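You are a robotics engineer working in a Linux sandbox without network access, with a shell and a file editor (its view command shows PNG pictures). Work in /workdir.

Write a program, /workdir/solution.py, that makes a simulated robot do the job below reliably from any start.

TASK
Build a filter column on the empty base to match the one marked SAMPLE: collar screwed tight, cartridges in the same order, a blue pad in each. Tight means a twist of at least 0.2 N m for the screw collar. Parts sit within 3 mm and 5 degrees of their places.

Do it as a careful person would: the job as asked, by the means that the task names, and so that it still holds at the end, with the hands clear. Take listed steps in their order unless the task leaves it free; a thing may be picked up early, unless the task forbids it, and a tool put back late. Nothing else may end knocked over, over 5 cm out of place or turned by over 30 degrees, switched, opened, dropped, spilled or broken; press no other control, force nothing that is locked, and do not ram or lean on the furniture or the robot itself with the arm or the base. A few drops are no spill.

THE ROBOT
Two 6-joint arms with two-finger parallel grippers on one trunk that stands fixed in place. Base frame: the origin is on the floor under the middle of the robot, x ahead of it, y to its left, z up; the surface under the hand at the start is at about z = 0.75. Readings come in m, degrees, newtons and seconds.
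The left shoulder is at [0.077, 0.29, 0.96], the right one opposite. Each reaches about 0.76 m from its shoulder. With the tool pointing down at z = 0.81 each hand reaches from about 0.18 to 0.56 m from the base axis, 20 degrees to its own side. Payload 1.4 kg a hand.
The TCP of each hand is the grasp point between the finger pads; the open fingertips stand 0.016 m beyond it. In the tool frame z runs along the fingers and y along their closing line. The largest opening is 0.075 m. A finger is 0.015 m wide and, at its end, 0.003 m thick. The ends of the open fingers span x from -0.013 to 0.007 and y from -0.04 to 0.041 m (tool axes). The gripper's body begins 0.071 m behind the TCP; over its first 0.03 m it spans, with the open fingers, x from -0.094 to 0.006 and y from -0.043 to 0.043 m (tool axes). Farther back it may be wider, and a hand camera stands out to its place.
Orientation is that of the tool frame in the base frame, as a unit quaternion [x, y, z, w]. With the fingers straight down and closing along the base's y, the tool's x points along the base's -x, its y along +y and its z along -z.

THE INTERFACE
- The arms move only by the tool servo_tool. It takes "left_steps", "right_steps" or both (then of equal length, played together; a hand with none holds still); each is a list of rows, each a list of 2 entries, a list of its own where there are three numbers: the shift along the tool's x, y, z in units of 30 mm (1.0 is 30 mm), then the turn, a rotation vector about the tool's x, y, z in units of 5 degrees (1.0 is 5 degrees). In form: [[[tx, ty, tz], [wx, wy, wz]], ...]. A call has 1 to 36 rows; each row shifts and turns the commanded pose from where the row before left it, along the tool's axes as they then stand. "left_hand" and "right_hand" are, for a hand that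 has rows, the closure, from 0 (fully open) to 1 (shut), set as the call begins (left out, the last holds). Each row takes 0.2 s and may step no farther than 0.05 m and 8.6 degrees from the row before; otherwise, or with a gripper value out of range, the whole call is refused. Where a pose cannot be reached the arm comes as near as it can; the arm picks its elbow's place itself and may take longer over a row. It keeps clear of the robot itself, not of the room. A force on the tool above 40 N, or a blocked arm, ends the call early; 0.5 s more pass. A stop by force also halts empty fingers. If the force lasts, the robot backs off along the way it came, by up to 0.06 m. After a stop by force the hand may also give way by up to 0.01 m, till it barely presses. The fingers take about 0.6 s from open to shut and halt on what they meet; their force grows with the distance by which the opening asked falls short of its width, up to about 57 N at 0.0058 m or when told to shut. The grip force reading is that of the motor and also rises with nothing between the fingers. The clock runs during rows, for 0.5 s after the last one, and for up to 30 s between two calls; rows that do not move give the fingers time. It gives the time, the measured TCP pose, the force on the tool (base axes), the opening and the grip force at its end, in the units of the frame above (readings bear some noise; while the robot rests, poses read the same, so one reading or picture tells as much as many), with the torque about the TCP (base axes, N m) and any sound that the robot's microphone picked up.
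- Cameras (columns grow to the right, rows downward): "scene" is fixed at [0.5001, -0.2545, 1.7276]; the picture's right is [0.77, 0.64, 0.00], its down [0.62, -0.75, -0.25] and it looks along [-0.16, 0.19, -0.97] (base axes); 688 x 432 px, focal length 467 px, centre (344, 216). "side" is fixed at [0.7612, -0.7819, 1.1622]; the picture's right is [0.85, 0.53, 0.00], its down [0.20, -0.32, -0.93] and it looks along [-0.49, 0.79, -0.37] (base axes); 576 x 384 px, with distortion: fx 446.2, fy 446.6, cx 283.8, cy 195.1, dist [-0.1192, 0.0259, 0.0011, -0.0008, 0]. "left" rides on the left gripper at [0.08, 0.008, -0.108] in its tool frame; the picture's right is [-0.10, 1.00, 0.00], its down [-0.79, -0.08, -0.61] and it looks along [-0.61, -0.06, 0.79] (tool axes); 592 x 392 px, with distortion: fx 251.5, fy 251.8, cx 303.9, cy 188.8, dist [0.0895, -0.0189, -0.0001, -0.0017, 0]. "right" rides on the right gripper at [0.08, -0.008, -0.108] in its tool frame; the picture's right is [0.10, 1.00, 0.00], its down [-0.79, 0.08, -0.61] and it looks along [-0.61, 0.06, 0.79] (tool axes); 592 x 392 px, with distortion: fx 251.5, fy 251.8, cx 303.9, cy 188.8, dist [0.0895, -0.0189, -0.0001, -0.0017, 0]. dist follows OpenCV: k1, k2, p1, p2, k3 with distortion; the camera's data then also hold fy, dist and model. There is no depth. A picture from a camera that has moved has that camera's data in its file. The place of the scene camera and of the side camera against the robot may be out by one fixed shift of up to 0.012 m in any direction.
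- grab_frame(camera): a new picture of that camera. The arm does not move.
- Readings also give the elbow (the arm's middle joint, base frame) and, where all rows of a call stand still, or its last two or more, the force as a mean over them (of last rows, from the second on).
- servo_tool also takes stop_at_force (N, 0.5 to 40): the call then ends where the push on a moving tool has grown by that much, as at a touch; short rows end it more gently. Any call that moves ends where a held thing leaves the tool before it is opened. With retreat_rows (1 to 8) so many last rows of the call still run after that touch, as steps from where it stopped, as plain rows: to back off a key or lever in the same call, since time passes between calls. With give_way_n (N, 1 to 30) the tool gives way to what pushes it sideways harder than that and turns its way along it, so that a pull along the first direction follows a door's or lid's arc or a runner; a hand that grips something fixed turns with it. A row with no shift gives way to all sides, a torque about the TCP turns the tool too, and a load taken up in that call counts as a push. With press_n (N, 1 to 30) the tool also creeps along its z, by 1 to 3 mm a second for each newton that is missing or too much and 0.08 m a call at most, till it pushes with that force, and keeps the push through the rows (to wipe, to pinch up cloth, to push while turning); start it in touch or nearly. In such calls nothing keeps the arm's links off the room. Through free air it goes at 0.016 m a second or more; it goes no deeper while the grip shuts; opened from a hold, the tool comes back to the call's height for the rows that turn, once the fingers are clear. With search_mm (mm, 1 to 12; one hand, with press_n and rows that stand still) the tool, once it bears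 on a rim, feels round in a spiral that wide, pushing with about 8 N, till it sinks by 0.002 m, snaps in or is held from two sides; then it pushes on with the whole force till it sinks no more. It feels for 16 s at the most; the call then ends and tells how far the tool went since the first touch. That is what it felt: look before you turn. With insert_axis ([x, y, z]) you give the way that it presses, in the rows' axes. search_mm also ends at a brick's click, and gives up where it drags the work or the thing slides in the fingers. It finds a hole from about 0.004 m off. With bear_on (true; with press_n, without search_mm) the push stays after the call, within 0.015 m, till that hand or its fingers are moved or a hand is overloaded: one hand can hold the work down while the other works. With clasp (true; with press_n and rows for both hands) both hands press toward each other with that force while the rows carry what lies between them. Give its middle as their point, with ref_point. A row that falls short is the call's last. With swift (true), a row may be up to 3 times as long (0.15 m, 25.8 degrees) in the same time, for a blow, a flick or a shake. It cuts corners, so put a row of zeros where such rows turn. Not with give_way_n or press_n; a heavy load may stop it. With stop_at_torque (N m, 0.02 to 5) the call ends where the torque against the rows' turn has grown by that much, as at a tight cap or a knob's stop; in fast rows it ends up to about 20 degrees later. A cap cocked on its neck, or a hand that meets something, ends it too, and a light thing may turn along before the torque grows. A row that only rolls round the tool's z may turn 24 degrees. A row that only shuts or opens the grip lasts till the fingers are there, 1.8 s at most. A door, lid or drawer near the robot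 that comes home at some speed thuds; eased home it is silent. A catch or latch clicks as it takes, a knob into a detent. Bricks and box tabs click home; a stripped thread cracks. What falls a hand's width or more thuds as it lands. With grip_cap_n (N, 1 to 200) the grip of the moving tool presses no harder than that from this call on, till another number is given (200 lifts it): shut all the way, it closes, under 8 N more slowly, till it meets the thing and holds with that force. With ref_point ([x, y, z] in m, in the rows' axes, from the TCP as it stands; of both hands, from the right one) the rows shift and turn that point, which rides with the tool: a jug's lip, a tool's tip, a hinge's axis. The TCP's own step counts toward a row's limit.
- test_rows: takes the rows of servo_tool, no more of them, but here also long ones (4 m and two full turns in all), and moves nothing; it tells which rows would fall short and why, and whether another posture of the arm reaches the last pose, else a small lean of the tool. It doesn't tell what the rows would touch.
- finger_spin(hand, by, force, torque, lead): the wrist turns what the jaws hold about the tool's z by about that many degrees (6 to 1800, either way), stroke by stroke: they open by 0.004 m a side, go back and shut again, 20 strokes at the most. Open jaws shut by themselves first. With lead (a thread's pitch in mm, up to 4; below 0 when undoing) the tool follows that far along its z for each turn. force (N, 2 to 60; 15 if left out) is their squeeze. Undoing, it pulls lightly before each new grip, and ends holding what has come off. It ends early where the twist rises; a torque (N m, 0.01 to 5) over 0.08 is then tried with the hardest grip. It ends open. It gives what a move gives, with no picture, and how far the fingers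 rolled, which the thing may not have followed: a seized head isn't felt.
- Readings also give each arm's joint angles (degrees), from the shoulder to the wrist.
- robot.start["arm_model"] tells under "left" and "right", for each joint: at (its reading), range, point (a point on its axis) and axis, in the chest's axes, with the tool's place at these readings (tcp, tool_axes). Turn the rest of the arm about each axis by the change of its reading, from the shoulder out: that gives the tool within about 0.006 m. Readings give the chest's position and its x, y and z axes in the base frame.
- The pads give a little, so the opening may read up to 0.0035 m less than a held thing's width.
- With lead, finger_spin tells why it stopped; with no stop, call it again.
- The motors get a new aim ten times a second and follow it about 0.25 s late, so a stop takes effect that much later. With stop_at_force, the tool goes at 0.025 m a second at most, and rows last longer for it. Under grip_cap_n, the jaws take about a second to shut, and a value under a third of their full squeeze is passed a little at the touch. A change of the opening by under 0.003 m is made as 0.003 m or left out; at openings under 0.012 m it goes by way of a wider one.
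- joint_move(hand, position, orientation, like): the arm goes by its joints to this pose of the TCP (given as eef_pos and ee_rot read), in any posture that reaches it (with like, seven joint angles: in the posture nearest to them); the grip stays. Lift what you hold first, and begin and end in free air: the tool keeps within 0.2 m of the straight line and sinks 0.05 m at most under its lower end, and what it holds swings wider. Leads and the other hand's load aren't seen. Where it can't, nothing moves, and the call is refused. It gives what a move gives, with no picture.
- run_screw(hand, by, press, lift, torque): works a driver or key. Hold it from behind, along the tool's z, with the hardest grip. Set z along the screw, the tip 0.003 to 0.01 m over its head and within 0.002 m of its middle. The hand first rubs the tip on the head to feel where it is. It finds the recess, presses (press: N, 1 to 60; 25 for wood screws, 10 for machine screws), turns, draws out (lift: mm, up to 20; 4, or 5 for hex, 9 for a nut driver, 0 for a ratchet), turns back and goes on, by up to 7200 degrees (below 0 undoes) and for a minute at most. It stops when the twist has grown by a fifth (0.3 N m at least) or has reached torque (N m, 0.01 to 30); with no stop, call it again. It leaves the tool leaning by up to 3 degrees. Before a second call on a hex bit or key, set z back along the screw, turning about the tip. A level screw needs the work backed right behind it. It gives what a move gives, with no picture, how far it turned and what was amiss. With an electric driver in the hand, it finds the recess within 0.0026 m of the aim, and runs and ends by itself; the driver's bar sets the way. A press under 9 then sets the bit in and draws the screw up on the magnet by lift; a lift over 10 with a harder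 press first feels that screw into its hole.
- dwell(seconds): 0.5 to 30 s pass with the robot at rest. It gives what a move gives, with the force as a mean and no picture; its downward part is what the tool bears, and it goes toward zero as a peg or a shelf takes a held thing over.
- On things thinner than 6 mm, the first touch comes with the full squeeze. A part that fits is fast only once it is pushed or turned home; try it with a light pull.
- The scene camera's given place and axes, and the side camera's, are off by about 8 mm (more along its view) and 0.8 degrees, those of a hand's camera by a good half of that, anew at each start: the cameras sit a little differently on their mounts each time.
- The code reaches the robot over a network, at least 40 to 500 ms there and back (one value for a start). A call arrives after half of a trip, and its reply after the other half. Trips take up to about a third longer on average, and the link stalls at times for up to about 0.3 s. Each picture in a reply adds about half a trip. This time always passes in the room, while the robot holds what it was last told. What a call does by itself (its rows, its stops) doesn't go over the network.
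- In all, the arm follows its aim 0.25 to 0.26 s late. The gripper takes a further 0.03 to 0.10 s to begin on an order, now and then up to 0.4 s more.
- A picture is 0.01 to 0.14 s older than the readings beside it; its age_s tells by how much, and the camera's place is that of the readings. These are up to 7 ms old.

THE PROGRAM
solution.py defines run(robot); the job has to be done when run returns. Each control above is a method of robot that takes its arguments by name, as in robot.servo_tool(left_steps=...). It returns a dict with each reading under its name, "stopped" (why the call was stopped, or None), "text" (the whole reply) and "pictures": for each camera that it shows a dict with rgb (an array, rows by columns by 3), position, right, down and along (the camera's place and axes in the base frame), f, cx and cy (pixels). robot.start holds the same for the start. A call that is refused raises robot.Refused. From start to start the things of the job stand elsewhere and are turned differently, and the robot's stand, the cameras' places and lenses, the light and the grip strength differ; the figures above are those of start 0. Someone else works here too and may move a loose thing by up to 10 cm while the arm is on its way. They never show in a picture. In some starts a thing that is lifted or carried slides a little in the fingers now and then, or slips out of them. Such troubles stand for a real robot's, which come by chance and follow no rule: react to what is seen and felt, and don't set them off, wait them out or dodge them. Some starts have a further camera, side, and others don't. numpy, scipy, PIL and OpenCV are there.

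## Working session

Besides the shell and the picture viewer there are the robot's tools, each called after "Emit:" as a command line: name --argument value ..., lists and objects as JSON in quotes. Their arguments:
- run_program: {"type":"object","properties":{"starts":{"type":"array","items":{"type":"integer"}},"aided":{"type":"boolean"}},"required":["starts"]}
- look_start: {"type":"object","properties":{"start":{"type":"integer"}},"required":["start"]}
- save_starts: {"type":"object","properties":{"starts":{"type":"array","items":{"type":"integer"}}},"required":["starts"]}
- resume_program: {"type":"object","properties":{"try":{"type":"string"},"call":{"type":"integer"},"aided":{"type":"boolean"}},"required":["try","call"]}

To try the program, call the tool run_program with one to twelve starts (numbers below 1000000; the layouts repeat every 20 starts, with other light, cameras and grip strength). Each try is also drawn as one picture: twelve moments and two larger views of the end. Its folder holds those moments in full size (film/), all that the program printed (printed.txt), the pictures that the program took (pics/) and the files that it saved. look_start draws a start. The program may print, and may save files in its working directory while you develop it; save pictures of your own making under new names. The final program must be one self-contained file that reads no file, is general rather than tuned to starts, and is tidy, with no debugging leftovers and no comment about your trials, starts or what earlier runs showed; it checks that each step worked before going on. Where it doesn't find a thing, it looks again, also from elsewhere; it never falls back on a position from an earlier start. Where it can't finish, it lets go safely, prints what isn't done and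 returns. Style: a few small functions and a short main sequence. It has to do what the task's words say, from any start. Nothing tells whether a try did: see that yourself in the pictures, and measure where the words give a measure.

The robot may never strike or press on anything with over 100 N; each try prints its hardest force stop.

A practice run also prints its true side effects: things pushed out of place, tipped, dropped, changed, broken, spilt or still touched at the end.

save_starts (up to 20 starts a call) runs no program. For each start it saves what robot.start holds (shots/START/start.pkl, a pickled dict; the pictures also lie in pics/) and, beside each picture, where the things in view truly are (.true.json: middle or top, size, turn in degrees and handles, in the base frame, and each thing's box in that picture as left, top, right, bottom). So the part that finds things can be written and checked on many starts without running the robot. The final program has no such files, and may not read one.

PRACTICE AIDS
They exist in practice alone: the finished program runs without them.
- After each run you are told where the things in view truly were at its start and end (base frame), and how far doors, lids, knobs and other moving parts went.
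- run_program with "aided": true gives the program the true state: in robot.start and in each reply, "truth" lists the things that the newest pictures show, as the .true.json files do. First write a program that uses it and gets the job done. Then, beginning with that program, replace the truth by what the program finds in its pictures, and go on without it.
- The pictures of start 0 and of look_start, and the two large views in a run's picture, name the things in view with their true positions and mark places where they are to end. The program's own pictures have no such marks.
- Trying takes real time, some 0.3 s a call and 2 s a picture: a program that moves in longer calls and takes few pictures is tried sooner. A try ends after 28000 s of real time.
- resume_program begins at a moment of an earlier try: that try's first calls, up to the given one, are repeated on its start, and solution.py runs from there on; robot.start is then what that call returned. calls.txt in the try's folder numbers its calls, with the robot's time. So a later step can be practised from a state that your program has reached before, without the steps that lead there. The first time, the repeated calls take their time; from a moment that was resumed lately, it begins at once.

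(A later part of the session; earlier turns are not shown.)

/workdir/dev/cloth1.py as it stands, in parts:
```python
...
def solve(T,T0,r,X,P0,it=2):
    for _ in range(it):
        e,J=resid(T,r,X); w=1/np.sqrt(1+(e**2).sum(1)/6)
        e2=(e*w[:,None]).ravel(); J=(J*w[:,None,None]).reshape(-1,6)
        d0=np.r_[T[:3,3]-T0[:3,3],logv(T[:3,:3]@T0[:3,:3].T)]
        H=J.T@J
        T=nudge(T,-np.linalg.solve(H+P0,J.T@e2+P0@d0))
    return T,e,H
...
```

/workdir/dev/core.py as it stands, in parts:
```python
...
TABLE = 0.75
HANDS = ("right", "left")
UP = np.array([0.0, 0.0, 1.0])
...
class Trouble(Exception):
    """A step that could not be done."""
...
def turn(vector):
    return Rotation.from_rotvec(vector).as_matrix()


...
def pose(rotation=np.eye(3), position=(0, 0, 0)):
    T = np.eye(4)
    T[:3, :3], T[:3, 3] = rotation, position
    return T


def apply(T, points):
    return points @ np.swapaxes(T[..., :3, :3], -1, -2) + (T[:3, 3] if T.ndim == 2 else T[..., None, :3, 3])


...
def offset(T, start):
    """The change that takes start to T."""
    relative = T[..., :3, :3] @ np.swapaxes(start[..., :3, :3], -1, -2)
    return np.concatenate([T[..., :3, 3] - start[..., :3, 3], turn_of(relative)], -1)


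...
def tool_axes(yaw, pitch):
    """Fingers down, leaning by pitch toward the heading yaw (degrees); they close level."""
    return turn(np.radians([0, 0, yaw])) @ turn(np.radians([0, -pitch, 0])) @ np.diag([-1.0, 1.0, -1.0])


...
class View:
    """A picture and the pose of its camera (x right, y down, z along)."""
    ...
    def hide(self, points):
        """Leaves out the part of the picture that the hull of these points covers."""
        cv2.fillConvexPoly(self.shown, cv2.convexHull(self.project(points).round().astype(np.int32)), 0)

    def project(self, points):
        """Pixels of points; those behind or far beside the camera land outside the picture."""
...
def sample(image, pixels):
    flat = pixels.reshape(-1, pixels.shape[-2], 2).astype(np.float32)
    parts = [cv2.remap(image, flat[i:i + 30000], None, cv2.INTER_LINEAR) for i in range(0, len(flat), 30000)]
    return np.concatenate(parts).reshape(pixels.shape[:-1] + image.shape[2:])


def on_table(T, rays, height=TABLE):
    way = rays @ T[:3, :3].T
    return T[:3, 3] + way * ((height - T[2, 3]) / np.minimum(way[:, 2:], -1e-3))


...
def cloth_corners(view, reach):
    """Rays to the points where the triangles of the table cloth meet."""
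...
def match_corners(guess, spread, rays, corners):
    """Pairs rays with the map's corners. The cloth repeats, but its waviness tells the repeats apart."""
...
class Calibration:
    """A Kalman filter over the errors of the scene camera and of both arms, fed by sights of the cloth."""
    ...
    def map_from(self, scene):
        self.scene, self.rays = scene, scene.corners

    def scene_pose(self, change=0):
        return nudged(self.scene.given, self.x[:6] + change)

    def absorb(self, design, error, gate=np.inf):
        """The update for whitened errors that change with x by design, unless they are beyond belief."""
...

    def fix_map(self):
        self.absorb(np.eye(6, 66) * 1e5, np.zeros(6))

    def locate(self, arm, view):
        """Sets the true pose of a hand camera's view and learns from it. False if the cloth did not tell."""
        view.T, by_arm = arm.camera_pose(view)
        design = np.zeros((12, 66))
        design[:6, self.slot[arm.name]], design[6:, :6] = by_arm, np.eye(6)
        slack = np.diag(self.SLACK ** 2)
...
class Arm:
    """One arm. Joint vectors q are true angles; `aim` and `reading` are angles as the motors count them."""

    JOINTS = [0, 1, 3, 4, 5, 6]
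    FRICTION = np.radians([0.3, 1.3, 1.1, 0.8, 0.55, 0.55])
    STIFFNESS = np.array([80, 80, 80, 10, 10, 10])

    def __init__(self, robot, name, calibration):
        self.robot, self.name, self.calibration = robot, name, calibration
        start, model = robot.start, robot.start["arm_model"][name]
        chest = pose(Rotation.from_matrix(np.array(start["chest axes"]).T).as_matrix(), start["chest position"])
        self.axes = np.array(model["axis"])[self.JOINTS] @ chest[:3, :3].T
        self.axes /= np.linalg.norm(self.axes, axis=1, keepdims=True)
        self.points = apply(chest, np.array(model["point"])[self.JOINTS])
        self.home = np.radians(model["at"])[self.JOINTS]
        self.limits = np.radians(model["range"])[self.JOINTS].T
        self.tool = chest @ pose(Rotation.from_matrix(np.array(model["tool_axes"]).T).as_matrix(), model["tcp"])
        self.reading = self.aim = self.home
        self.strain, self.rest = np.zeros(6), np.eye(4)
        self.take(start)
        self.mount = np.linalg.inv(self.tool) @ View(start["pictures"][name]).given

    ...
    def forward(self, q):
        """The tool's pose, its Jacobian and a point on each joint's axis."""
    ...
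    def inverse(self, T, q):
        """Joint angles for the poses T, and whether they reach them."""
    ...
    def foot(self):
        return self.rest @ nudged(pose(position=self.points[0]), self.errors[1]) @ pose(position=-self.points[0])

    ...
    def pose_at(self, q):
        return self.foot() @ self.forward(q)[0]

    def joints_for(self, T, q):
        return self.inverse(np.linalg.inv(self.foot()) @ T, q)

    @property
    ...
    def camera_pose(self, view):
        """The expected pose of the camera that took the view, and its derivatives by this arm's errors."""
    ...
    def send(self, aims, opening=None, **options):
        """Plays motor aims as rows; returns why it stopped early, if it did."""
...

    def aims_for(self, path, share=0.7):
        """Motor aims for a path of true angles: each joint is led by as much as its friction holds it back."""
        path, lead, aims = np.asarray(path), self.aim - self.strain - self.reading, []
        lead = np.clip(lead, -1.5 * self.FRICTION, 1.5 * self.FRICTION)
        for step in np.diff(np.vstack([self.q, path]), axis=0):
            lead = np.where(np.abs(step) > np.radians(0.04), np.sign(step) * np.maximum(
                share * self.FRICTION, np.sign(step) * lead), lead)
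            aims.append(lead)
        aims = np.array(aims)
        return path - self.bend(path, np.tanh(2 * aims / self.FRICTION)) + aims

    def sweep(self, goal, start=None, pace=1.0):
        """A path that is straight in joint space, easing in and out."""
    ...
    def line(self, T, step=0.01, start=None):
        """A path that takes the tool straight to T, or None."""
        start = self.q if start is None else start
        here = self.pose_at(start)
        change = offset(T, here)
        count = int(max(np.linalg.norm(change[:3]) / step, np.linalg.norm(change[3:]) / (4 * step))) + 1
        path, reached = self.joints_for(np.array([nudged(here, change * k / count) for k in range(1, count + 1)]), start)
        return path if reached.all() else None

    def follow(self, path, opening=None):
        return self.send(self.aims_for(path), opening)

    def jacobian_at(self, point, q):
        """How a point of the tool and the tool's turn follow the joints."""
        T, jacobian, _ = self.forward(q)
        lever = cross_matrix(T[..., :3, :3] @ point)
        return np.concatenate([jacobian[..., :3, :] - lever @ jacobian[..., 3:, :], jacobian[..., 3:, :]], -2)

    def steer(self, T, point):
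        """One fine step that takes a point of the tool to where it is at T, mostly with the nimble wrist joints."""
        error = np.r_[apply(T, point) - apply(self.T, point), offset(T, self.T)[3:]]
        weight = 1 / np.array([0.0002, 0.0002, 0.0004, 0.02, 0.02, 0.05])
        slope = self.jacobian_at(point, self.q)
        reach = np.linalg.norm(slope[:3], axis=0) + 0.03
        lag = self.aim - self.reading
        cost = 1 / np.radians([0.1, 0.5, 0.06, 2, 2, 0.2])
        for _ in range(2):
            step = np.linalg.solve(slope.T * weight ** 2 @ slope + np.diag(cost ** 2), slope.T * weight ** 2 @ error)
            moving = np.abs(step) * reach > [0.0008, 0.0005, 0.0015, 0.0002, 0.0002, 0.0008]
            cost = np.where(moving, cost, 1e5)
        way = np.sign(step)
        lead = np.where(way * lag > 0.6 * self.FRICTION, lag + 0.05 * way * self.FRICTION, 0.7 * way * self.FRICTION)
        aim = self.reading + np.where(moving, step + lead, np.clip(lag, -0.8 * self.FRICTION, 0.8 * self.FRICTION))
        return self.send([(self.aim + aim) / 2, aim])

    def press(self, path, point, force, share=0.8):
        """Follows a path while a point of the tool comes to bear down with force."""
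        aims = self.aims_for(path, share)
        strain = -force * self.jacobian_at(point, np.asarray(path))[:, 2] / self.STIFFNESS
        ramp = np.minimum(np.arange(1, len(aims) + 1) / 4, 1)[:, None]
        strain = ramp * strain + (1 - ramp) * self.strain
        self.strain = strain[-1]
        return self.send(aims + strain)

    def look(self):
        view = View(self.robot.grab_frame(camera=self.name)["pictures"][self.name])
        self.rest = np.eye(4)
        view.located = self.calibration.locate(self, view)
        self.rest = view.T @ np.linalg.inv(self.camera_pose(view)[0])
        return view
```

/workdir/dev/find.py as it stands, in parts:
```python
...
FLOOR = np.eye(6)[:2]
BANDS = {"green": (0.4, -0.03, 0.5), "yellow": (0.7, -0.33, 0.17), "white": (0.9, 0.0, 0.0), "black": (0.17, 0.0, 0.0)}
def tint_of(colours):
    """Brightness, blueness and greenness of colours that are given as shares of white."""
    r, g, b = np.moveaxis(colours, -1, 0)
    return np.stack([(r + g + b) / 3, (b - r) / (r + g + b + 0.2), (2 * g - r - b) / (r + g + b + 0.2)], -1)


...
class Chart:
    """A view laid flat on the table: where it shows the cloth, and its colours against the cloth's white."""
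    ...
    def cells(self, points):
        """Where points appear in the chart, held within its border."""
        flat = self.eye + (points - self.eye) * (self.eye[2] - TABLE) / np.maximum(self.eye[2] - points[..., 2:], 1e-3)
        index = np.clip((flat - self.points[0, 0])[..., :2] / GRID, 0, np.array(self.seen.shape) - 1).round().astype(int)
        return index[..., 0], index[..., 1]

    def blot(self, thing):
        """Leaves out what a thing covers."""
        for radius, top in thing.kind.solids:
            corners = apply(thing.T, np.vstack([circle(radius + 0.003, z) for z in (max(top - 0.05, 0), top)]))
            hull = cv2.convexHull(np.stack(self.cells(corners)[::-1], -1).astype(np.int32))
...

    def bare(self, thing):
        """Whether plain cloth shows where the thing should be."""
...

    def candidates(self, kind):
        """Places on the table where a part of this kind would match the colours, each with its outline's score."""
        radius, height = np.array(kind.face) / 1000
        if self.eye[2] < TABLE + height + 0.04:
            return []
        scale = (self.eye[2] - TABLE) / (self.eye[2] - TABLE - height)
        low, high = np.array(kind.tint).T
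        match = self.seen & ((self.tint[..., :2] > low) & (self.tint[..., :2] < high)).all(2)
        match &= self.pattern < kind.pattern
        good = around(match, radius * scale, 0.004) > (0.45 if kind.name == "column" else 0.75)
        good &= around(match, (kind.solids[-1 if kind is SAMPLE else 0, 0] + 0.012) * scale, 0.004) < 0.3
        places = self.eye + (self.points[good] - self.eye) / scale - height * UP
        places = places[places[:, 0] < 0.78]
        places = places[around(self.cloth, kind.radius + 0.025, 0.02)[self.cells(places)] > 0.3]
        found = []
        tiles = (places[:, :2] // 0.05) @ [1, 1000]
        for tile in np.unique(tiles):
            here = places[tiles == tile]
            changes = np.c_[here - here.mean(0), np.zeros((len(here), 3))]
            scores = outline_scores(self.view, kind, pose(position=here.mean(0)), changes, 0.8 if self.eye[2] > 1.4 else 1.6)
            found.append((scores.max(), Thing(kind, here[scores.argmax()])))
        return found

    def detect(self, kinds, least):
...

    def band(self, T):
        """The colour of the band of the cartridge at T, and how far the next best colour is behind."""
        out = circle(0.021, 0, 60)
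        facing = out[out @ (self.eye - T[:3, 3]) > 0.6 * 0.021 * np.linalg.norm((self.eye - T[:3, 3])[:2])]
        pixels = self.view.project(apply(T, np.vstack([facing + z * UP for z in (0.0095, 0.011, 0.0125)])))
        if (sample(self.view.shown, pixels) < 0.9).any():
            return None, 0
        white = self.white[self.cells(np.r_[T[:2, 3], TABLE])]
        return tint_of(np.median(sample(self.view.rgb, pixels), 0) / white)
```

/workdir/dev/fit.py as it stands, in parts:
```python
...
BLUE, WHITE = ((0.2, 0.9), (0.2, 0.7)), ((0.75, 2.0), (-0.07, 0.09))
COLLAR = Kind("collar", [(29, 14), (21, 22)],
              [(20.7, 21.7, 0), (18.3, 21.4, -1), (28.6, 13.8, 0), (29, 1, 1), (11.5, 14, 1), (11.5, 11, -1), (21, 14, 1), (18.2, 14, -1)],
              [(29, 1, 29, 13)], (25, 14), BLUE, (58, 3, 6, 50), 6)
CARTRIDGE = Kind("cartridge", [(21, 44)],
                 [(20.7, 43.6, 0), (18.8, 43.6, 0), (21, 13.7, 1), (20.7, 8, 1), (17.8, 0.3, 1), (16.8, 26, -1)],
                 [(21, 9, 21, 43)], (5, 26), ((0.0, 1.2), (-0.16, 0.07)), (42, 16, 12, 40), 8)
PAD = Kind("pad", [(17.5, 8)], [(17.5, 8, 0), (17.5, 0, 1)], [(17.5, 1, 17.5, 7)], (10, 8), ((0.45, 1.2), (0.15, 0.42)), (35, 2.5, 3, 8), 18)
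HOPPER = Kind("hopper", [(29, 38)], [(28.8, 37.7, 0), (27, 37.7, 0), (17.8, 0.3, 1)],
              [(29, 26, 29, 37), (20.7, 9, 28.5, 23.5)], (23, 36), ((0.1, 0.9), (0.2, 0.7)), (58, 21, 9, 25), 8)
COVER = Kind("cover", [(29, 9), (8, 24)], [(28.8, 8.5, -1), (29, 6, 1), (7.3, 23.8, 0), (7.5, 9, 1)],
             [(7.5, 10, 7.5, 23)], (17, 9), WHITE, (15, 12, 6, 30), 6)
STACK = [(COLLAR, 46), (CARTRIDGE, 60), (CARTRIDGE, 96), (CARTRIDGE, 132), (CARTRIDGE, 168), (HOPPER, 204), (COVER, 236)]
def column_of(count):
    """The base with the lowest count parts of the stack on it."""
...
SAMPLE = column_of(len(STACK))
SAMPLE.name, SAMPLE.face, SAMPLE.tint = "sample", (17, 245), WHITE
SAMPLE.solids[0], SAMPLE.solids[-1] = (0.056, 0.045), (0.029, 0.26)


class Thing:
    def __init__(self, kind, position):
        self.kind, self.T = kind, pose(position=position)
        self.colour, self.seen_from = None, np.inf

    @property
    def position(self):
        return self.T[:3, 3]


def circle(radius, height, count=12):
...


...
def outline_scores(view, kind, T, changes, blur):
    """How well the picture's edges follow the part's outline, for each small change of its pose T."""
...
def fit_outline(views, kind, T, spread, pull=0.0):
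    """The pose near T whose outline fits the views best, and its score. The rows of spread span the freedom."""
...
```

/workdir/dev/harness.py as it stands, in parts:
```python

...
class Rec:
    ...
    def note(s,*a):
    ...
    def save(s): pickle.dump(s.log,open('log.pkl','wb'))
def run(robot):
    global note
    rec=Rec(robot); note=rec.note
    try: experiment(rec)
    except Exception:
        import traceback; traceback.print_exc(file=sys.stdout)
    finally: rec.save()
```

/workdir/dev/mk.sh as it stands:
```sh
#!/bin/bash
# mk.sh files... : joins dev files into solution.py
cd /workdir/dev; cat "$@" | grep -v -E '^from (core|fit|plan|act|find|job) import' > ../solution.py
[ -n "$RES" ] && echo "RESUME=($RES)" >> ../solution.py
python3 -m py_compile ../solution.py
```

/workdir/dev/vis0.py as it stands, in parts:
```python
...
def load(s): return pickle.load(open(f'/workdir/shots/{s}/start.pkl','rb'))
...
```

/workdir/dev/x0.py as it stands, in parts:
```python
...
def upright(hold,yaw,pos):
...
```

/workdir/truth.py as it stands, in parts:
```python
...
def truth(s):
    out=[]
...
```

View /tmp/m.png

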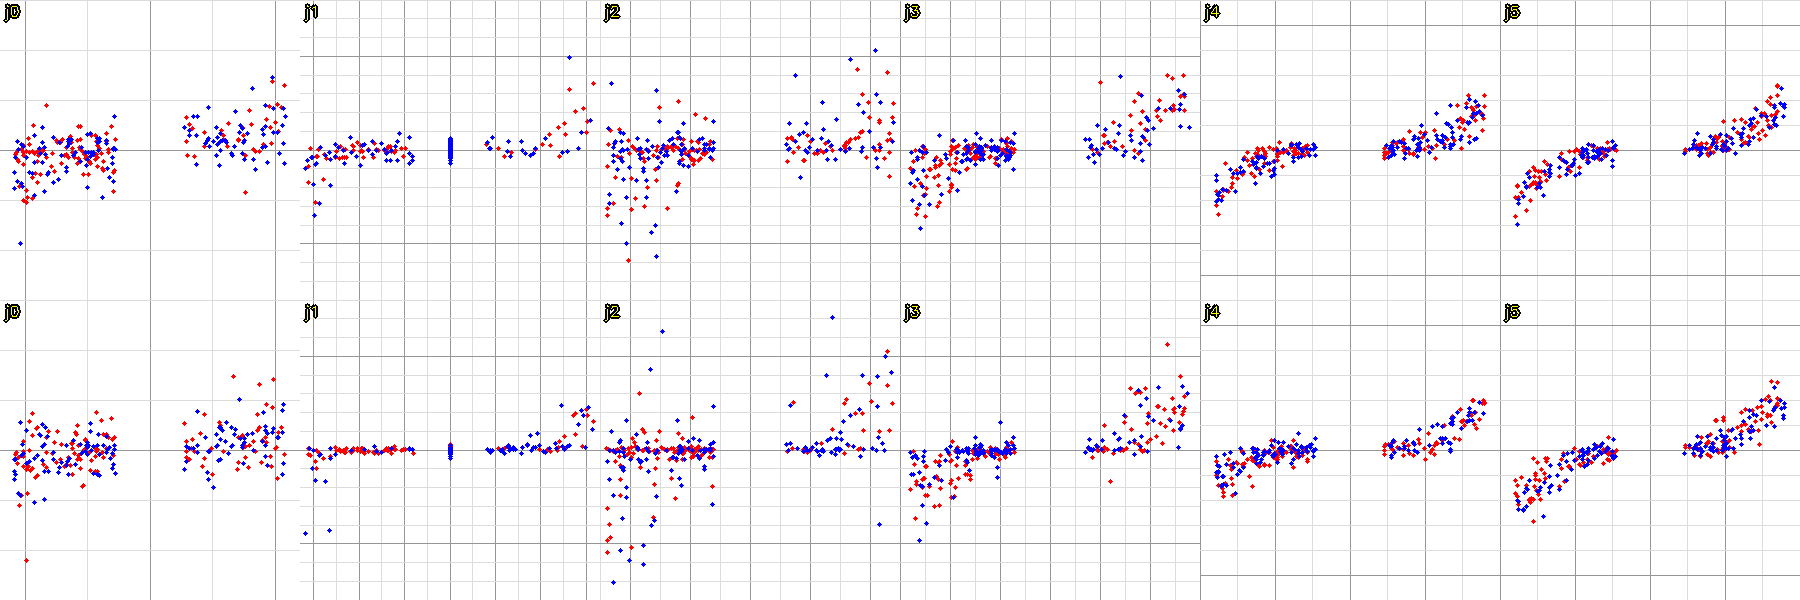

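```bash
cd /workdir/dev; python3 - <<'E'
s=open('core.py').read()
old=s[s.index('    def steer(self'):s.index('    def press(self')]
new='''    def wrist_step(self, T, point):
        """The wrist's share of the way that takes a point of the tool to where it is at T; the shoulder does the rest."""
        error = np.r_[apply(T, point) - apply(self.T, point), offset(T, self.T)[3:]]
        slope = self.jacobian_at(point, self.q)[:, [1, 3, 4, 5]]
        weight, cost = 1 / np.array([0.0002] * 3 + [0.03] * 3), 1 / np.radians([90, 3, 2, 1])
        step = np.linalg.solve(slope.T * weight ** 2 @ slope + np.diag(cost ** 2), slope.T * weight ** 2 @ error)
        return step[1:], np.linalg.norm(error[:2] - slope[:2, 0] * error[2] / slope[2, 0])

    def kick(self, step, boost):
        """Turns the wrist joints by a small step. A brief overshoot of the aim does that without their sticking and jumping."""
        size = np.abs(step)
        kick = np.sign(step) * np.minimum(self.DEAD + boost + np.minimum(2 * size, size + 0.02), 0.07) * (size > 0.001)
        rest = np.r_[self.reading[0], self.aim[1], self.reading[2:]]
        self.insist([rest + np.r_[0, 0, 0, kick], rest + np.r_[0, 0, 0, step]])

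    def lift(self, height, point):
        """Raises or lowers the shoulder's aim by that much at the point, and lets the other joints rest."""
        step = height / self.jacobian_at(point, self.q)[2, 1]
        way, aim = np.sign(step), self.reading.copy()
        aim[1] += step + way * max(way * (self.aim[1] - aim[1]), 0.5 * self.FRICTION[1])
        self.insist(np.linspace(self.aim, aim, 3 + int(abs(height) / 0.004))[1:])

    def descend(self, T, point, depth=0.0, slack=0.0005, touch=0.002):
        """Takes a point of the tool down to where it is at T, and on by depth, or till it bears on something.

        Above the height touch the wrist keeps it within slack of its way. Returns how high over its place it ends.
        """
        def height(q=None):
            return (apply(self.pose_at(self.q if q is None else q), point) - apply(T, point))[2]

        kicks, boost, free, gliding = 0, np.zeros(3), self.q, self.FRICTION[1]
        for _ in range(60):
            before, (step, miss) = self.q, self.wrist_step(T, point)
            if height() > touch and miss > slack * (1 + kicks / 10):
                self.kick(step, boost)
                boost = np.where((np.abs(step) > 0.002) & ((self.q - before)[3:] * step < 0.3 * step ** 2), boost + 0.004, 0.5 * boost)
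                kicks, free = kicks + 1, self.q
                continue
            given_way = height() - height(np.r_[free[0], before[1], free[2:]])
            straining = self.aim[1] - self.reading[1] - gliding
            note('   d', round(height() * 1000, 1), round(miss * 1000, 1), round(given_way * 1000, 1), np.degrees(self.aim - self.reading)[1].round(2), kicks)  # dbg
            if height() < 0.0007 - depth or height() < 0.003 and (given_way > 0.002 or straining > np.radians(1.1)):
                break
            self.lift(-np.clip(0.6 * (height() + depth), 0.0015, 0.0025 if height() < 0.008 else 0.004), point)
            if self.q[1] - before[1] > 0.003:
                gliding = self.aim[1] - self.reading[1]
            free = self.q if height() > 0.003 else free
        return height()

'''
s=s.replace(old,new)
s=s.replace('''    STIFFNESS = np.array([80, 80, 80, 10, 10, 10])
''','''    STIFFNESS = np.array([80, 80, 80, 10, 10, 10])
    DEAD = np.radians([1.1, 0.8, 0.75])
''')
s=s.replace('''    def aims_for(self''','''    def insist(self, aims, opening=None, **options):
        stopped = self.send(aims, opening, **options)
        if stopped:
            raise Trouble(f"the {self.name} arm was stopped: {stopped}")

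    def aims_for(self''')
s=s.replace("        return self.send(self.aims_for(path), opening)","        self.insist(self.aims_for(path), opening)")
s=s.replace("        return self.send(aims + strain)","        self.insist(aims + strain)")
s=s.replace('''    def joints_for(self, T, q):
        return self.inverse(np.linalg.inv(self.foot()) @ T, q)
''','''    def joints_for(self, T, q=None):
        if q is None:
            wrist = (T @ [-0.044, 0, -0.22, 1])[..., :3] - self.points[0]
            q = np.zeros(T.shape[:-2] + (6,)) + np.radians([0, -10, 80, 50, 90, 0])
            q[..., 0] = np.arctan2(wrist[..., 1], wrist[..., 0]) * np.sign(self.axes[0, 2])
        return self.inverse(np.linalg.inv(self.foot()) @ T, q)
''')
s=s.replace('''        self.strain, self.rest = np.zeros(6), np.eye(4)
''','''        self.strain, self.rest = np.zeros(6), np.eye(4)
        self.held = self.hold = None
''')
s=s.replace('''        return path if reached.all() else None
''','''        if not reached.all():
            raise Trouble(f"the {self.name} arm cannot reach there")
        return path
''').replace('"""A path that takes the tool straight to T, or None."""','"""A path that takes the tool straight to T."""')
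s=s.replace('''    def look(self):''','''    def relax(self):
        self.strain = np.zeros(6)
        self.insist(np.linspace(self.aim, self.reading, 3 + int(np.abs(self.aim - self.reading).max() / 0.04))[1:])

    def grip(self, opening, squeeze=60):
        self.send([self.aim] * (6 if squeeze < 8 else 3), opening, grip_cap_n=squeeze)

    def look(self):''')
s=s.replace('''        self.rest = view.T @ np.linalg.inv(self.camera_pose(view)[0])
''','''        self.rest = view.T @ np.linalg.inv(self.camera_pose(view)[0])
        view.tool = view.T @ np.linalg.inv(self.lens)
''')
s=s.replace('''    def fix_map(self):
        self.absorb(np.eye(6, 66) * 1e5, np.zeros(6))
''','''    def fix_map(self):
        self.absorb(np.eye(6, 66) * 1e5, np.zeros(6))

    def refit(self, view):
        """Sets an earlier view right on the map as it is now."""
        match = match_corners(view.T, self.DOUBT, view.corners, on_table(self.scene_pose(), self.rays))
        view.T = match[0] if match else view.T
''')
open('core.py','w').write(s)

s=open('fit.py').read()
s=s.replace('''SAMPLE.name, SAMPLE.face, SAMPLE.tint = "sample", (17, 245), WHITE
SAMPLE.solids[0], SAMPLE.solids[-1] = (0.056, 0.045), (0.029, 0.26)
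''','''SAMPLE.solids[0] = 0.056, 0.045
''')
s=s.replace("((0.45, 1.2), (0.15, 0.42)), (35, 2.5, 3, 8), 18)","((0.45, 1.2), (0.1, 0.42)), (35, 2.5, 3, 5), 18)")
open('fit.py','w').write(s)

s=open('find.py').read()
s=s.replace('''(0.45 if kind.name == "column" else 0.75)''','''(0.35 if kind.name == "column" else 0.75)''')
s=s.replace("(kind.solids[-1 if kind is SAMPLE else 0, 0] + 0.012)","(kind.radius + 0.012)")
s=s.replace("        match &= self.pattern < kind.pattern\n","        match &= (self.pattern < kind.pattern) & (self.tint[..., 2] < 0.1)\n")
old=s[s.index('    def band(self'):]
new='''    def band(self, position):
        """The colour of the band of the cartridge there, or None if the view does not tell."""
        toward = self.eye - position
        out = circle(1, 0, 60)
        facing = 0.021 * out[out @ toward > 0.65 * np.hypot(*toward[:2])]
        pixels = self.view.project(position + np.vstack([facing + z * UP for z in (0.0095, 0.011, 0.0125)]))
        if np.linalg.norm(toward) > 0.36 or toward[2] > 2.2 * np.hypot(*toward[:2]) or sample(self.view.shown, pixels).mean() < 0.9:
            return None
        tint = tint_of(np.median(sample(self.view.rgb, pixels), 0) / self.white[self.cells(np.r_[position[:2], TABLE])])
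        (best, colour), (second, _) = sorted((np.linalg.norm((tint - known) * [0.6, 1, 1]), name) for name, known in BANDS.items())[:2]
        note('   band', position, tint, colour, round(best, 2), round(second, 2))  # dbg
        return colour if best < 0.6 * second else None
'''
s=s.replace(old,new)
open('find.py','w').write(s)
E
cat > plan.py <<'E'
from find import *

# ---------------------------------------------------------------- keeping clear

OPEN = 0.075
PARK = np.radians([-50, -10, 125, 45, 90, 0])
YAWS, PITCHES = np.arange(-170, 171, 10), np.arange(15, 56, 5)


def hand_shape(opening):
    """Balls (x, y, z, radius) that cover the fingers, the gripper's body and its camera, in the tool frame."""
    finger = [(7, 3, 16), (-5, 3, 16), (8, 7, 0), (-18, 7, 0), (8, 12, -20), (-37, 12, -20), (8, 22, -42),
              (-30, 22, -42), (-62, 22, -42), (8, 38, -62), (-45, 38, -62), (-100, 38, -60)]
    balls = [(x, side * (500 * opening + y), z, 0) for x, thickness, z in finger for y in (0, thickness) for side in (-1, 1)]
    balls += [(x, y, -82, 22) for x in (-14, -76) for y in (-24, 24)] + [(-44, 0, -125, 50), (-44, 0, -175, 48)]
    balls += [(45, 0, -122, 8)] + [(88, y, -120, 16) for y in (-20, 20)]
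    return np.array(balls) / 1000


def shape_of(arm):
    """Balls that cover the hand and what it holds."""
    if arm.held is None:
        return hand_shape(arm.gap)
    points = np.vstack([circle(arm.held.kind.radius, z, 8) for z in (0, arm.held.kind.height)])
    return np.vstack([hand_shape(arm.gap), np.c_[apply(arm.hold, points), np.zeros(16)]])


def clearance(arm, q, balls, things, dip=0.0):
    """For each joint vector, the least distance of the balls and the forearm from the things, the table and the
    robot's stand. The fingers may come nearer to the table by dip."""
    T, _, joints = arm.forward(q)
    share = np.linspace(0, 1, 6)[:, None]
    forearm = joints[..., 2:3, :] * share + joints[..., 3:4, :] * (1 - share)
    x, y, z = np.moveaxis(apply(arm.foot(), np.concatenate([apply(T, balls[:, :3]), forearm, joints[..., 4:5, :]], -2)), -1, 0)
    radii = np.r_[balls[:, 3], [0.042] * 7]
    distance = np.minimum(np.maximum(x - 0.17, z - 0.925), np.maximum(z - TABLE + dip * (radii == 0), 0.25 - x))
    for thing in things:
        radial = np.hypot(x - thing.position[0], y - thing.position[1])
        for radius, top in thing.kind.solids:
            beside, above = radial - radius, z - thing.position[2] - top
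            distance = np.minimum(distance, np.where((beside > 0) & (above > 0), np.hypot(beside, above), np.maximum(beside, above)))
    return (distance - radii).min(-1)


def route(arm, goal, things):
    """A smooth path in joint space to goal that keeps clear of the things and keeps a held part about upright."""
    start, balls, random = arm.q, shape_of(arm), np.random.default_rng(0)
    ends = clearance(arm, np.array([start, goal]), balls, things)
    t = np.linspace(0, 1, 201)[:, None]
    blend = np.hstack([(1 - t) ** 3, 3 * t * (1 - t) ** 2, 3 * t * t * (1 - t), t ** 3])
    for margin, count in ((0.05, 80), (0.03, 300), (0.015, 600)):
        bends = random.normal(size=(count, 2, 6)) * np.linspace(0, 0.8, count)[:, None, None] * [1, 1, 1, 0.3, 0.3, 0.3]
        bends[..., 3] -= bends[..., 1] + bends[..., 2]
        bends[::2, 1] = bends[::2, 0]
        for bend in bends:
            handles = np.linspace(start, goal, 4)
            handles[1:3] = np.clip(handles[1:3] + bend, arm.limits[0] + 0.03, arm.limits[1] - 0.03)
            curve = blend @ handles
            T = arm.forward(curve[::5])[0]
            if arm.held and (T @ arm.hold)[:, 2, 2].min() < 0.88:
                continue
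            gone = [np.linalg.norm(T[:, :3, 3] - T[end, :3, 3], axis=1) for end in (0, -1)]
            needed = np.minimum(margin, np.minimum(ends[0] + 8 * margin * gone[0], ends[1] + 8 * margin * gone[1]) - 0.003)
            if (clearance(arm, curve[::5], balls, things) > needed).all():
                return paced(arm, curve)
    raise Trouble(f"the {arm.name} arm has no clear way")


def paced(arm, curve):
    """Rows along a finely sampled curve of joint vectors, easing in and out."""
    T = arm.forward(curve)[0]
    steps = offset(T[1:], T[:-1])
    gone = np.r_[0, np.cumsum(np.maximum(np.linalg.norm(steps[:, :3], axis=1) / 0.035, np.linalg.norm(steps[:, 3:], axis=1) / 0.09))]
    share = np.linspace(0, 1, int(1.5 * gone[-1]) + 4)[1:]
    return np.stack([np.interp(gone[-1] * share ** 2 * (3 - 2 * share), gone, joint) for joint in curve.T], 1)


# ---------------------------------------------------------------- choosing how to stand the hand

def hold_of(kind, pitch):
    """The pose in the tool frame of an upright part that is gripped at this pitch."""
    axes, lean = tool_axes(0, pitch).T, np.radians(pitch)
    height = kind.tips + kind.overlap * np.cos(lean) + 0.005 * np.sin(lean)
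    return pose(axes, [0.002, 0, 0.016 - kind.overlap] - height * axes[:, 2])


def tool_at(hold, position, yaw):
    """The tool's pose that stands the held part upright at position, with the hand heading toward yaw."""
    return pose(turn(np.radians([0, 0, yaw])), position) @ np.linalg.inv(hold)


def opening_for(kind):
    return min(OPEN, kind.width + 0.025)


def stance_costs(arm, holds, position, opening, things, rises=(0,)):
    """For each hold and yaw, how awkward it is to have the part at position and at the rises above; inf if impossible."""
    T = np.array([[tool_at(hold, position, yaw) for yaw in YAWS] for hold in holds])
    cost, q = np.zeros(T.shape[:2]), None
    for rise in rises:
        q, reached = arm.joints_for(pose(position=rise * UP) @ T, q)
        _, _, elbow, nod, swing, roll = np.moveaxis(np.degrees(q), -1, 0)
        spare = np.min([elbow - 20, 86 - np.abs(nod), 72 - np.abs(swing - 90), 112 - np.abs(roll), 165 - elbow], 0)
        room = clearance(arm, q, hand_shape(opening), things, dip=0.03)
        awkward = np.maximum(1 - spare / 15, 0) ** 2 * 4 + np.maximum(1 - room / 0.022, 0) ** 2 * 8
        awkward += ((swing - 90) / 60) ** 2 + (roll / 90) ** 2
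        cost = np.maximum(cost, np.where(reached & (spare > 0) & (room > 0.003), awkward, np.inf))
    return cost


def best_carry(arms, kind, source, target, things):
    """The cost, the arm, the hold and the yaw for taking a part from source to target."""
    holds, choices = [hold_of(kind, pitch) for pitch in PITCHES], []
    others = [thing for thing in things if np.linalg.norm(thing.position - source) > 0.001]
    around_target = [thing for thing in others if np.linalg.norm((thing.position - target)[:2]) > 0.001]
    for rank, arm in enumerate(arms):
        taking = stance_costs(arm, holds, source, opening_for(kind), others, (0, 0.05))
        setting = stance_costs(arm, holds, target, opening_for(kind), around_target, (0, 0.04))
        cost = taking + (1.5 * setting.min(1) + (PITCHES / 35) ** 2)[:, None] + rank
        i, j = np.unravel_index(cost.argmin(), cost.shape)
        choices.append((cost[i, j], arm, holds[i], YAWS[j]))
    return min(choices, key=lambda choice: choice[0])


def vantage(arm, point, things, yaw=None, pitch=15, distances=(0.21, 0.27), rise=20):
    """Joint angles from which the hand's camera sees point beyond the fingers, rise degrees off the picture's middle."""
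    sight = np.array([0, -np.sin(np.radians(rise)), np.cos(np.radians(rise))])
    holds = [pose(tool_axes(0, lean).T, apply(arm.lens, distance * sight)) for distance in distances for lean in PITCHES]
    cost = stance_costs(arm, holds, point, OPEN, things) + 0.5 * np.repeat(np.arange(len(distances)), len(PITCHES))[:, None]
    cost += np.tile(np.abs(PITCHES - pitch) / 8, len(distances))[:, None] + (0 if yaw is None else np.abs(YAWS - yaw) / 25)
    i, j = np.unravel_index(cost.argmin(), cost.shape)
    if np.isinf(cost[i, j]):
        raise Trouble(f"the {arm.name} hand has no place to look from")
    return arm.joints_for(tool_at(holds[i], point, YAWS[j]))[0]
E
cat > t_plan.py <<'E'
from plan import *
import pickle,sys,os,time
os.chdir('/workdir'); sys.path.append('/workdir'); from truth import truth
K={k.name:k for k in (COLLAR,CARTRIDGE,PAD,HOPPER,COVER)}
def world(s):
    class R: start=pickle.load(open(f'/workdir/shots/{s}/start.pkl','rb'))
    cal=Calibration(); arms=[Arm(R,h,cal) for h in HANDS]; things=[]
    for t in truth(s%20):
        n=t['name']; k=n.split()[-1]
        kind=SAMPLE if 'sample' in n else column_of(0) if k=='base' else K.get(k)
        if kind: things.append(Thing(kind,[*t['centre'][:2],TABLE])); things[-1].colour=n.split()[0]
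    return arms,things
if __name__=='__main__':
  for s in range(20):
    arms,things=world(s); col=[t for t in things if t.colour=='column'][0]; out=''; t0=time.time()
    cl=min(clearance(a,np.vstack([a.sweep(np.r_[a.q[0],PARK[1:]]),a.sweep(PARK,np.r_[a.q[0],PARK[1:]])]),hand_shape(.075),things).min() for a in arms)
    steps=[('screw',50,1)]+sum([[(c,60+36*i,2+i),('strainer',102+36*i,2+i)] for i,c in enumerate(('quartz','carbon','porcelain','granite'))],[])+[('filling',204,6),('dust',236,7)]
    for name,z,n in steps:
        c=[(best_carry(arms,t.kind,t.position,col.position+z/1000*UP,things),t) for t in things if t.colour==name]
        (cost,a,h,y),t=min(c,key=lambda e:e[0][0]); things.remove(t); col.kind=column_of(n)
        out+=f' {name[:2]}:{a.name[0]}{np.degrees(np.arctan2(-h[0,2],-h[2,2])):.0f}/{cost:.0f}'
    print(s,'park %.2f'%cl,out,flush=True)
E
python3 t_plan.py
```

```text
0 park 0.02  sc:r15/0 qu:r20/0 st:r20/0 ca:r20/0 st:r25/1 po:r25/1 st:r30/1 gr:r30/1 st:r40/1 fi:r35/1 du:r40/1
1 park 0.02  sc:r25/1 qu:r30/1 st:r30/1 ca:r30/1 st:r30/1 po:r35/1 st:r40/1 gr:r40/1 st:l40/3 fi:r40/1 du:r45/2
2 park 0.02  sc:r15/0 qu:r15/0 st:r15/0 ca:r20/0 st:r20/0 po:r20/0 st:r25/1 gr:r25/1 st:r15/inf fi:r30/1 du:r35/1
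3 park 0.02  sc:r15/0 qu:r20/0 st:r20/0 ca:r20/0 st:r25/1 po:r25/1 st:r35/1 gr:r30/1 st:r45/2 fi:r35/1 du:r35/1
4 park 0.02  sc:r15/0 qu:r20/0 st:r20/1 ca:r20/0 st:l40/2 po:r25/1 st:l40/3 gr:r30/1 st:l45/3 fi:r35/1 du:r35/1
5 park 0.02  sc:r15/0 qu:r15/0 st:r15/0 ca:r20/0 st:r25/1 po:r20/0 st:l30/2 gr:r25/1 st:l35/5 fi:r30/1 du:r35/1
6 park 0.02  sc:r20/0 qu:r25/1 st:r25/1 ca:r25/1 st:r30/1 po:r30/1 st:l45/3 gr:r35/1 st:l45/3 fi:r40/1 du:r40/1
7 park 0.02  sc:r15/0 qu:r15/0 st:r15/0 ca:r15/0 st:r20/0 po:r20/0 st:r30/1 gr:r25/1 st:r50/7 fi:r40/2 du:r35/1
8 park 0.02  sc:r20/0 qu:r20/0 st:r25/1 ca:r25/1 st:r25/1 po:r30/1 st:r30/1 gr:r30/1 st:r35/1 fi:r35/1 du:r40/1
9 park 0.02  sc:r15/0 qu:r15/0 st:r15/0 ca:r15/0 st:r15/0 po:r15/0 st:r25/1 gr:r20/0 st:r40/1 fi:r30/1 du:r30/1
10 park 0.02  sc:r15/0 qu:r20/0 st:r20/0 ca:r20/0 st:r25/1 po:r25/1 st:l30/2 gr:r30/1 st:l40/3 fi:r40/2 du:r35/1
11 park 0.02  sc:r15/0 qu:r15/0 st:r15/0 ca:r20/0 st:r25/1 po:r20/0 st:r40/1 gr:r25/1 st:r15/inf fi:r30/1 du:r35/1
12 park 0.02  sc:r25/1 qu:r30/1 st:r30/1 ca:r30/1 st:r45/2 po:r35/1 st:r50/4 gr:r40/1 st:r15/inf fi:r45/2 du:r45/2
13 park 0.02  sc:r15/0 qu:r15/0 st:r15/0 ca:r15/0 st:r20/0 po:r20/0 st:r40/2 gr:r25/1 st:r15/inf fi:r30/1 du:r35/1
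14 park 0.02  sc:r40/1 qu:r40/2 st:r45/2 ca:r45/2 st:r45/2 po:r50/2 st:l40/2 gr:r50/2 st:l45/3 fi:l45/3 du:l50/3
15 park 0.02  sc:r30/1 qu:r35/1 st:r35/1 ca:r35/1 st:r40/1 po:r40/1 st:r40/1 gr:r45/2 st:r45/2 fi:r50/2 du:r50/2
16 park 0.02  sc:r15/0 qu:r15/0 st:r15/0 ca:r15/0 st:r15/0 po:r15/0 st:r30/1 gr:r20/0 st:r35/3 fi:r25/1 du:r30/1
17 park 0.02  sc:r25/1 qu:r30/1 st:r30/1 ca:r30/1 st:r30/1 po:r35/1 st:r35/1 gr:r40/1 st:r50/4 fi:r50/2 du:r45/2
18 park 0.02  sc:r15/0 qu:r15/0 st:r30/1 ca:r15/0 st:r25/1 po:r20/0 st:r40/1 gr:r25/1 st:l45/3 fi:r30/1 du:r35/1
19 park 0.02  sc:r15/0 qu:r15/0 st:r15/0 ca:r15/0 st:r20/0 po:r20/0 st:r35/1 gr:r25/1 st:r35/2 fi:r30/1 du:r30/1
```

```bash
cd /workdir/dev; cat > act.py <<'E'
from plan import *

# ---------------------------------------------------------------- the work place

LOOSE = [COLLAR, CARTRIDGE, PAD, HOPPER, COVER]
# Places (yaw, pitch, x, y, z) from which the right hand looks over the table; the left hand's are mirrored.
STATIONS = [(0, 5, 0.33, -0.3, 0.95), (60, 20, 0.4, -0.25, 0.92), (-20, 25, 0.4, -0.15, 0.9),
            (30, 35, 0.55, -0.2, 0.95), (70, 15, 0.4, -0.4, 1.0), (10, 15, 0.35, -0.2, 0.87)]


def apart(one, other):
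    return np.linalg.norm((one - other)[:2])


class Bench:
    """The arms, and what is known about the things on the table."""

    def __init__(self, robot):
        self.robot, self.calibration = robot, Calibration()
        self.arms = [Arm(robot, name, self.calibration) for name in HANDS]
        self.sample, self.column = Thing(SAMPLE, [np.inf] * 3), Thing(column_of(0), [np.inf] * 3)
        self.loose, self.level = [], 0

    @property
    def things(self):
        return [thing for thing in [self.sample, self.column] + self.loose if thing.found]

    def park(self, arm):
        if np.abs(arm.q - PARK).max() > 0.15:
            arm.follow(route(arm, PARK, self.things))

    def move(self, arm, goal, opening=None):
        """Takes one arm to the joint angles goal, with the other out of its way."""
        for other in self.arms:
            if other is not arm:
                self.park(other)
        arm.follow(route(arm, goal, self.things), opening)

    def look(self, arm):
        view, balls = arm.look(), hand_shape(arm.gap)
        fingers = balls[balls[:, 3] == 0, :3]
        roots = fingers[fingers[:, 2] < -0.05]
        for points in (fingers[fingers[:, 1] > 0], fingers[fingers[:, 1] < 0], np.vstack([roots, roots - 0.04 * UP])):
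            view.hide(apply(view.tool, points))
        keep(self, arm, view)  # dbg
        return view

    def scene(self):
        view = View(self.robot.grab_frame(camera="scene")["pictures"]["scene"])
        view.corners = cloth_corners(view, 1.0)
        if self.calibration.scene is None:
            self.calibration.map_from(view)
        view.T = self.calibration.scene_pose()
        keep(self, None, view)  # dbg
        return view

    def tour(self, arm):
        """Views from those of the arm's stations that are clear, drawn back a little where need be."""
        side, views = -np.sign(arm.points[0, 1]), []
        for yaw, pitch, x, y, z in STATIONS:
            q, reached = arm.joints_for(np.array([pose(tool_axes(side * yaw, pitch), [x - back, side * y, z]) for back in (0, 0.04, 0.08)]))
            clear = q[reached & (clearance(arm, q, hand_shape(OPEN), self.things) > 0.045)]
            if len(clear):
                self.move(arm, clear[0], OPEN)
                views.append(self.look(arm))
        return views

    def track(self, chart, thing, other):
        """Finds the sample or the column, or follows it if it has been moved."""
        here = outline_scores(chart.view, thing.kind, thing.T, np.zeros((1, 6)), 1.6)[0] if thing.found else 0
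        for new in chart.detect([thing.kind], max(0.7, here + 0.3)):
            if not thing.found or apart(new.position, thing.position) < min(0.13, apart(new.position, other.position)):
                note(' track', thing.kind is SAMPLE, thing.position, new.position, here, new.score)  # dbg
                thing.T = new.T
                break
        if thing.found:
            chart.blot(thing)

    def refresh(self, view):
        """Brings the list of things up to date with a view."""
        chart = Chart(view)
        self.track(chart, self.sample, self.column)
        self.track(chart, self.column, self.sample)
        self.loose = [thing for thing in self.loose if not chart.bare(thing)]
        for new in chart.detect(LOOSE, 0.5):
            old = min(self.loose, key=lambda thing: apart(thing.position, new.position), default=None)
            if old is None or apart(old.position, new.position) > 0.028:
                old = new
                self.loose.append(new)
            elif new.seen_from < max(old.seen_from, 0.3):
                old.kind, old.T, old.score, old.seen_from = new.kind, new.T, new.score, new.seen_from
            if old.kind is CARTRIDGE:
                old.colour = chart.band(old.position) or old.colour
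        return chart

    def survey(self):
        """Folds the arms away, finds the things and learns the errors of the cameras and arms."""
        for arm in self.arms:
            arm.follow(arm.sweep(np.r_[arm.q[0], PARK[1:]]), OPEN)
            arm.follow(arm.sweep(PARK))
        scene, views = self.scene(), []
        for arm in self.arms + [None]:
            self.sample.T[:3, 3], self.column.T[:3, 3], self.loose = np.inf, np.inf, []
            scene.T = self.calibration.scene_pose()
            self.refresh(scene)
            views += self.tour(arm) if arm else []
        self.calibration.fix_map()
        for view in views:
            if view.located:
                self.calibration.refit(view)
                self.refresh(view)
        note_things(self)  # dbg

    def search(self):
        """Looks again, from above and with both hands."""
        for arm in self.arms:
            self.park(arm)
        self.refresh(self.scene())
        for arm in self.arms:
            for view in self.tour(arm):
                if view.located:
                    self.refresh(view)


def read_sample(bench):
    """The colours of the sample's cartridges, from the bottom up."""
    heights = [z / 1000 for kind, z in STACK if kind is CARTRIDGE]
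    for arm, yaw in [(arm, yaw) for yaw in (None, -40, 40) for arm in bench.arms[::-1]]:
        try:
            bench.move(arm, vantage(arm, bench.sample.position + 0.12 * UP, bench.things, yaw, 30, (0.24, 0.3), 8), OPEN)
        except Trouble:
            continue
        view = bench.look(arm)
        T, score = fit_outline([view], SAMPLE, bench.sample.T, FLOOR * 0.005)
        chart = Chart(view)
        order = [chart.band(T[:3, 3] + z * UP) for z in heights]
        note('sample', order, score, (T[:3, 3] - bench.sample.position) * 1000)  # dbg
        if score > 0.7 and None not in order and len(set(order)) == len(order):
            bench.sample.T = T
            return order
    raise Trouble("the sample's cartridges cannot be made out")
E
python3 - <<'E'
s=open('fit.py').read()
s=s.replace('''        self.colour, self.seen_from = None, np.inf

''','''        self.colour, self.score, self.seen_from, self.doubts = None, 0, np.inf, 0

    @property
    def found(self):
        return np.isfinite(self.position).all()

''')
open('fit.py','w').write(s)
s=open('harness.py').read()
s=s.replace("def run(robot):\n    global note","""KEEP=[]
def keep(bench,arm,view):
    if arm and (not view.located or bench.calibration.surprise>35): note('  look',view.located,round(bench.calibration.surprise),arm.rest[:3,3]*1000)
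    KEEP.append(dict(call=len(bench.robot.log)-1,hand=arm and arm.name,view={**view.__dict__,'edges':{},'shown':view.shown.astype(np.uint8)},level=bench.level,column=bench.column.position.copy(),
        gap=arm and arm.gap,held=arm and arm.held and arm.held.kind.name,hold=arm.hold.copy() if arm and arm.held else None))
def note_things(b):
    note('things','; '.join(f"{t.kind.name[:4]} {t.colour or ''} {t.position[0]:.3f},{t.position[1]:.3f} s{t.score:.1f} d{t.seen_from:.2f}" for t in b.things))
def run(robot):
    global note""")
s=s.replace("    finally: rec.save()","    finally: rec.save(); pickle.dump(KEEP,open('keep.pkl','wb')); note('cpu',round(time.process_time()))")
open('harness.py','w').write(s)
E
cat > e12.py <<'E'
def experiment(robot):
    bench=Bench(robot); bench.survey(); read_sample(bench)
    for t in sorted(bench.loose,key=lambda t:t.position[1])[:14]:
        if t.kind is PAD and t.position[1]<.1: continue
        arm=bench.arms[int(t.position[1]>.1)]
        try: bench.move(arm,vantage(arm,t.position+t.kind.height*UP,bench.things),OPEN)
        except Trouble as e: note(e); continue
        v=bench.look(arm); bench.refresh(v); T,s=fit_outline([v],t.kind,t.T,FLOOR*.003); note('close',t.kind.name,t.colour,t in bench.loose,'%.2f %.2f %.2f'%(s,t.score,t.seen_from),(T[:2,3]-t.position[:2])*1000)
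    note_things(bench)
E
./mk.sh core.py fit.py find.py plan.py act.py harness.py e12.py
```

```text
(no output)
```

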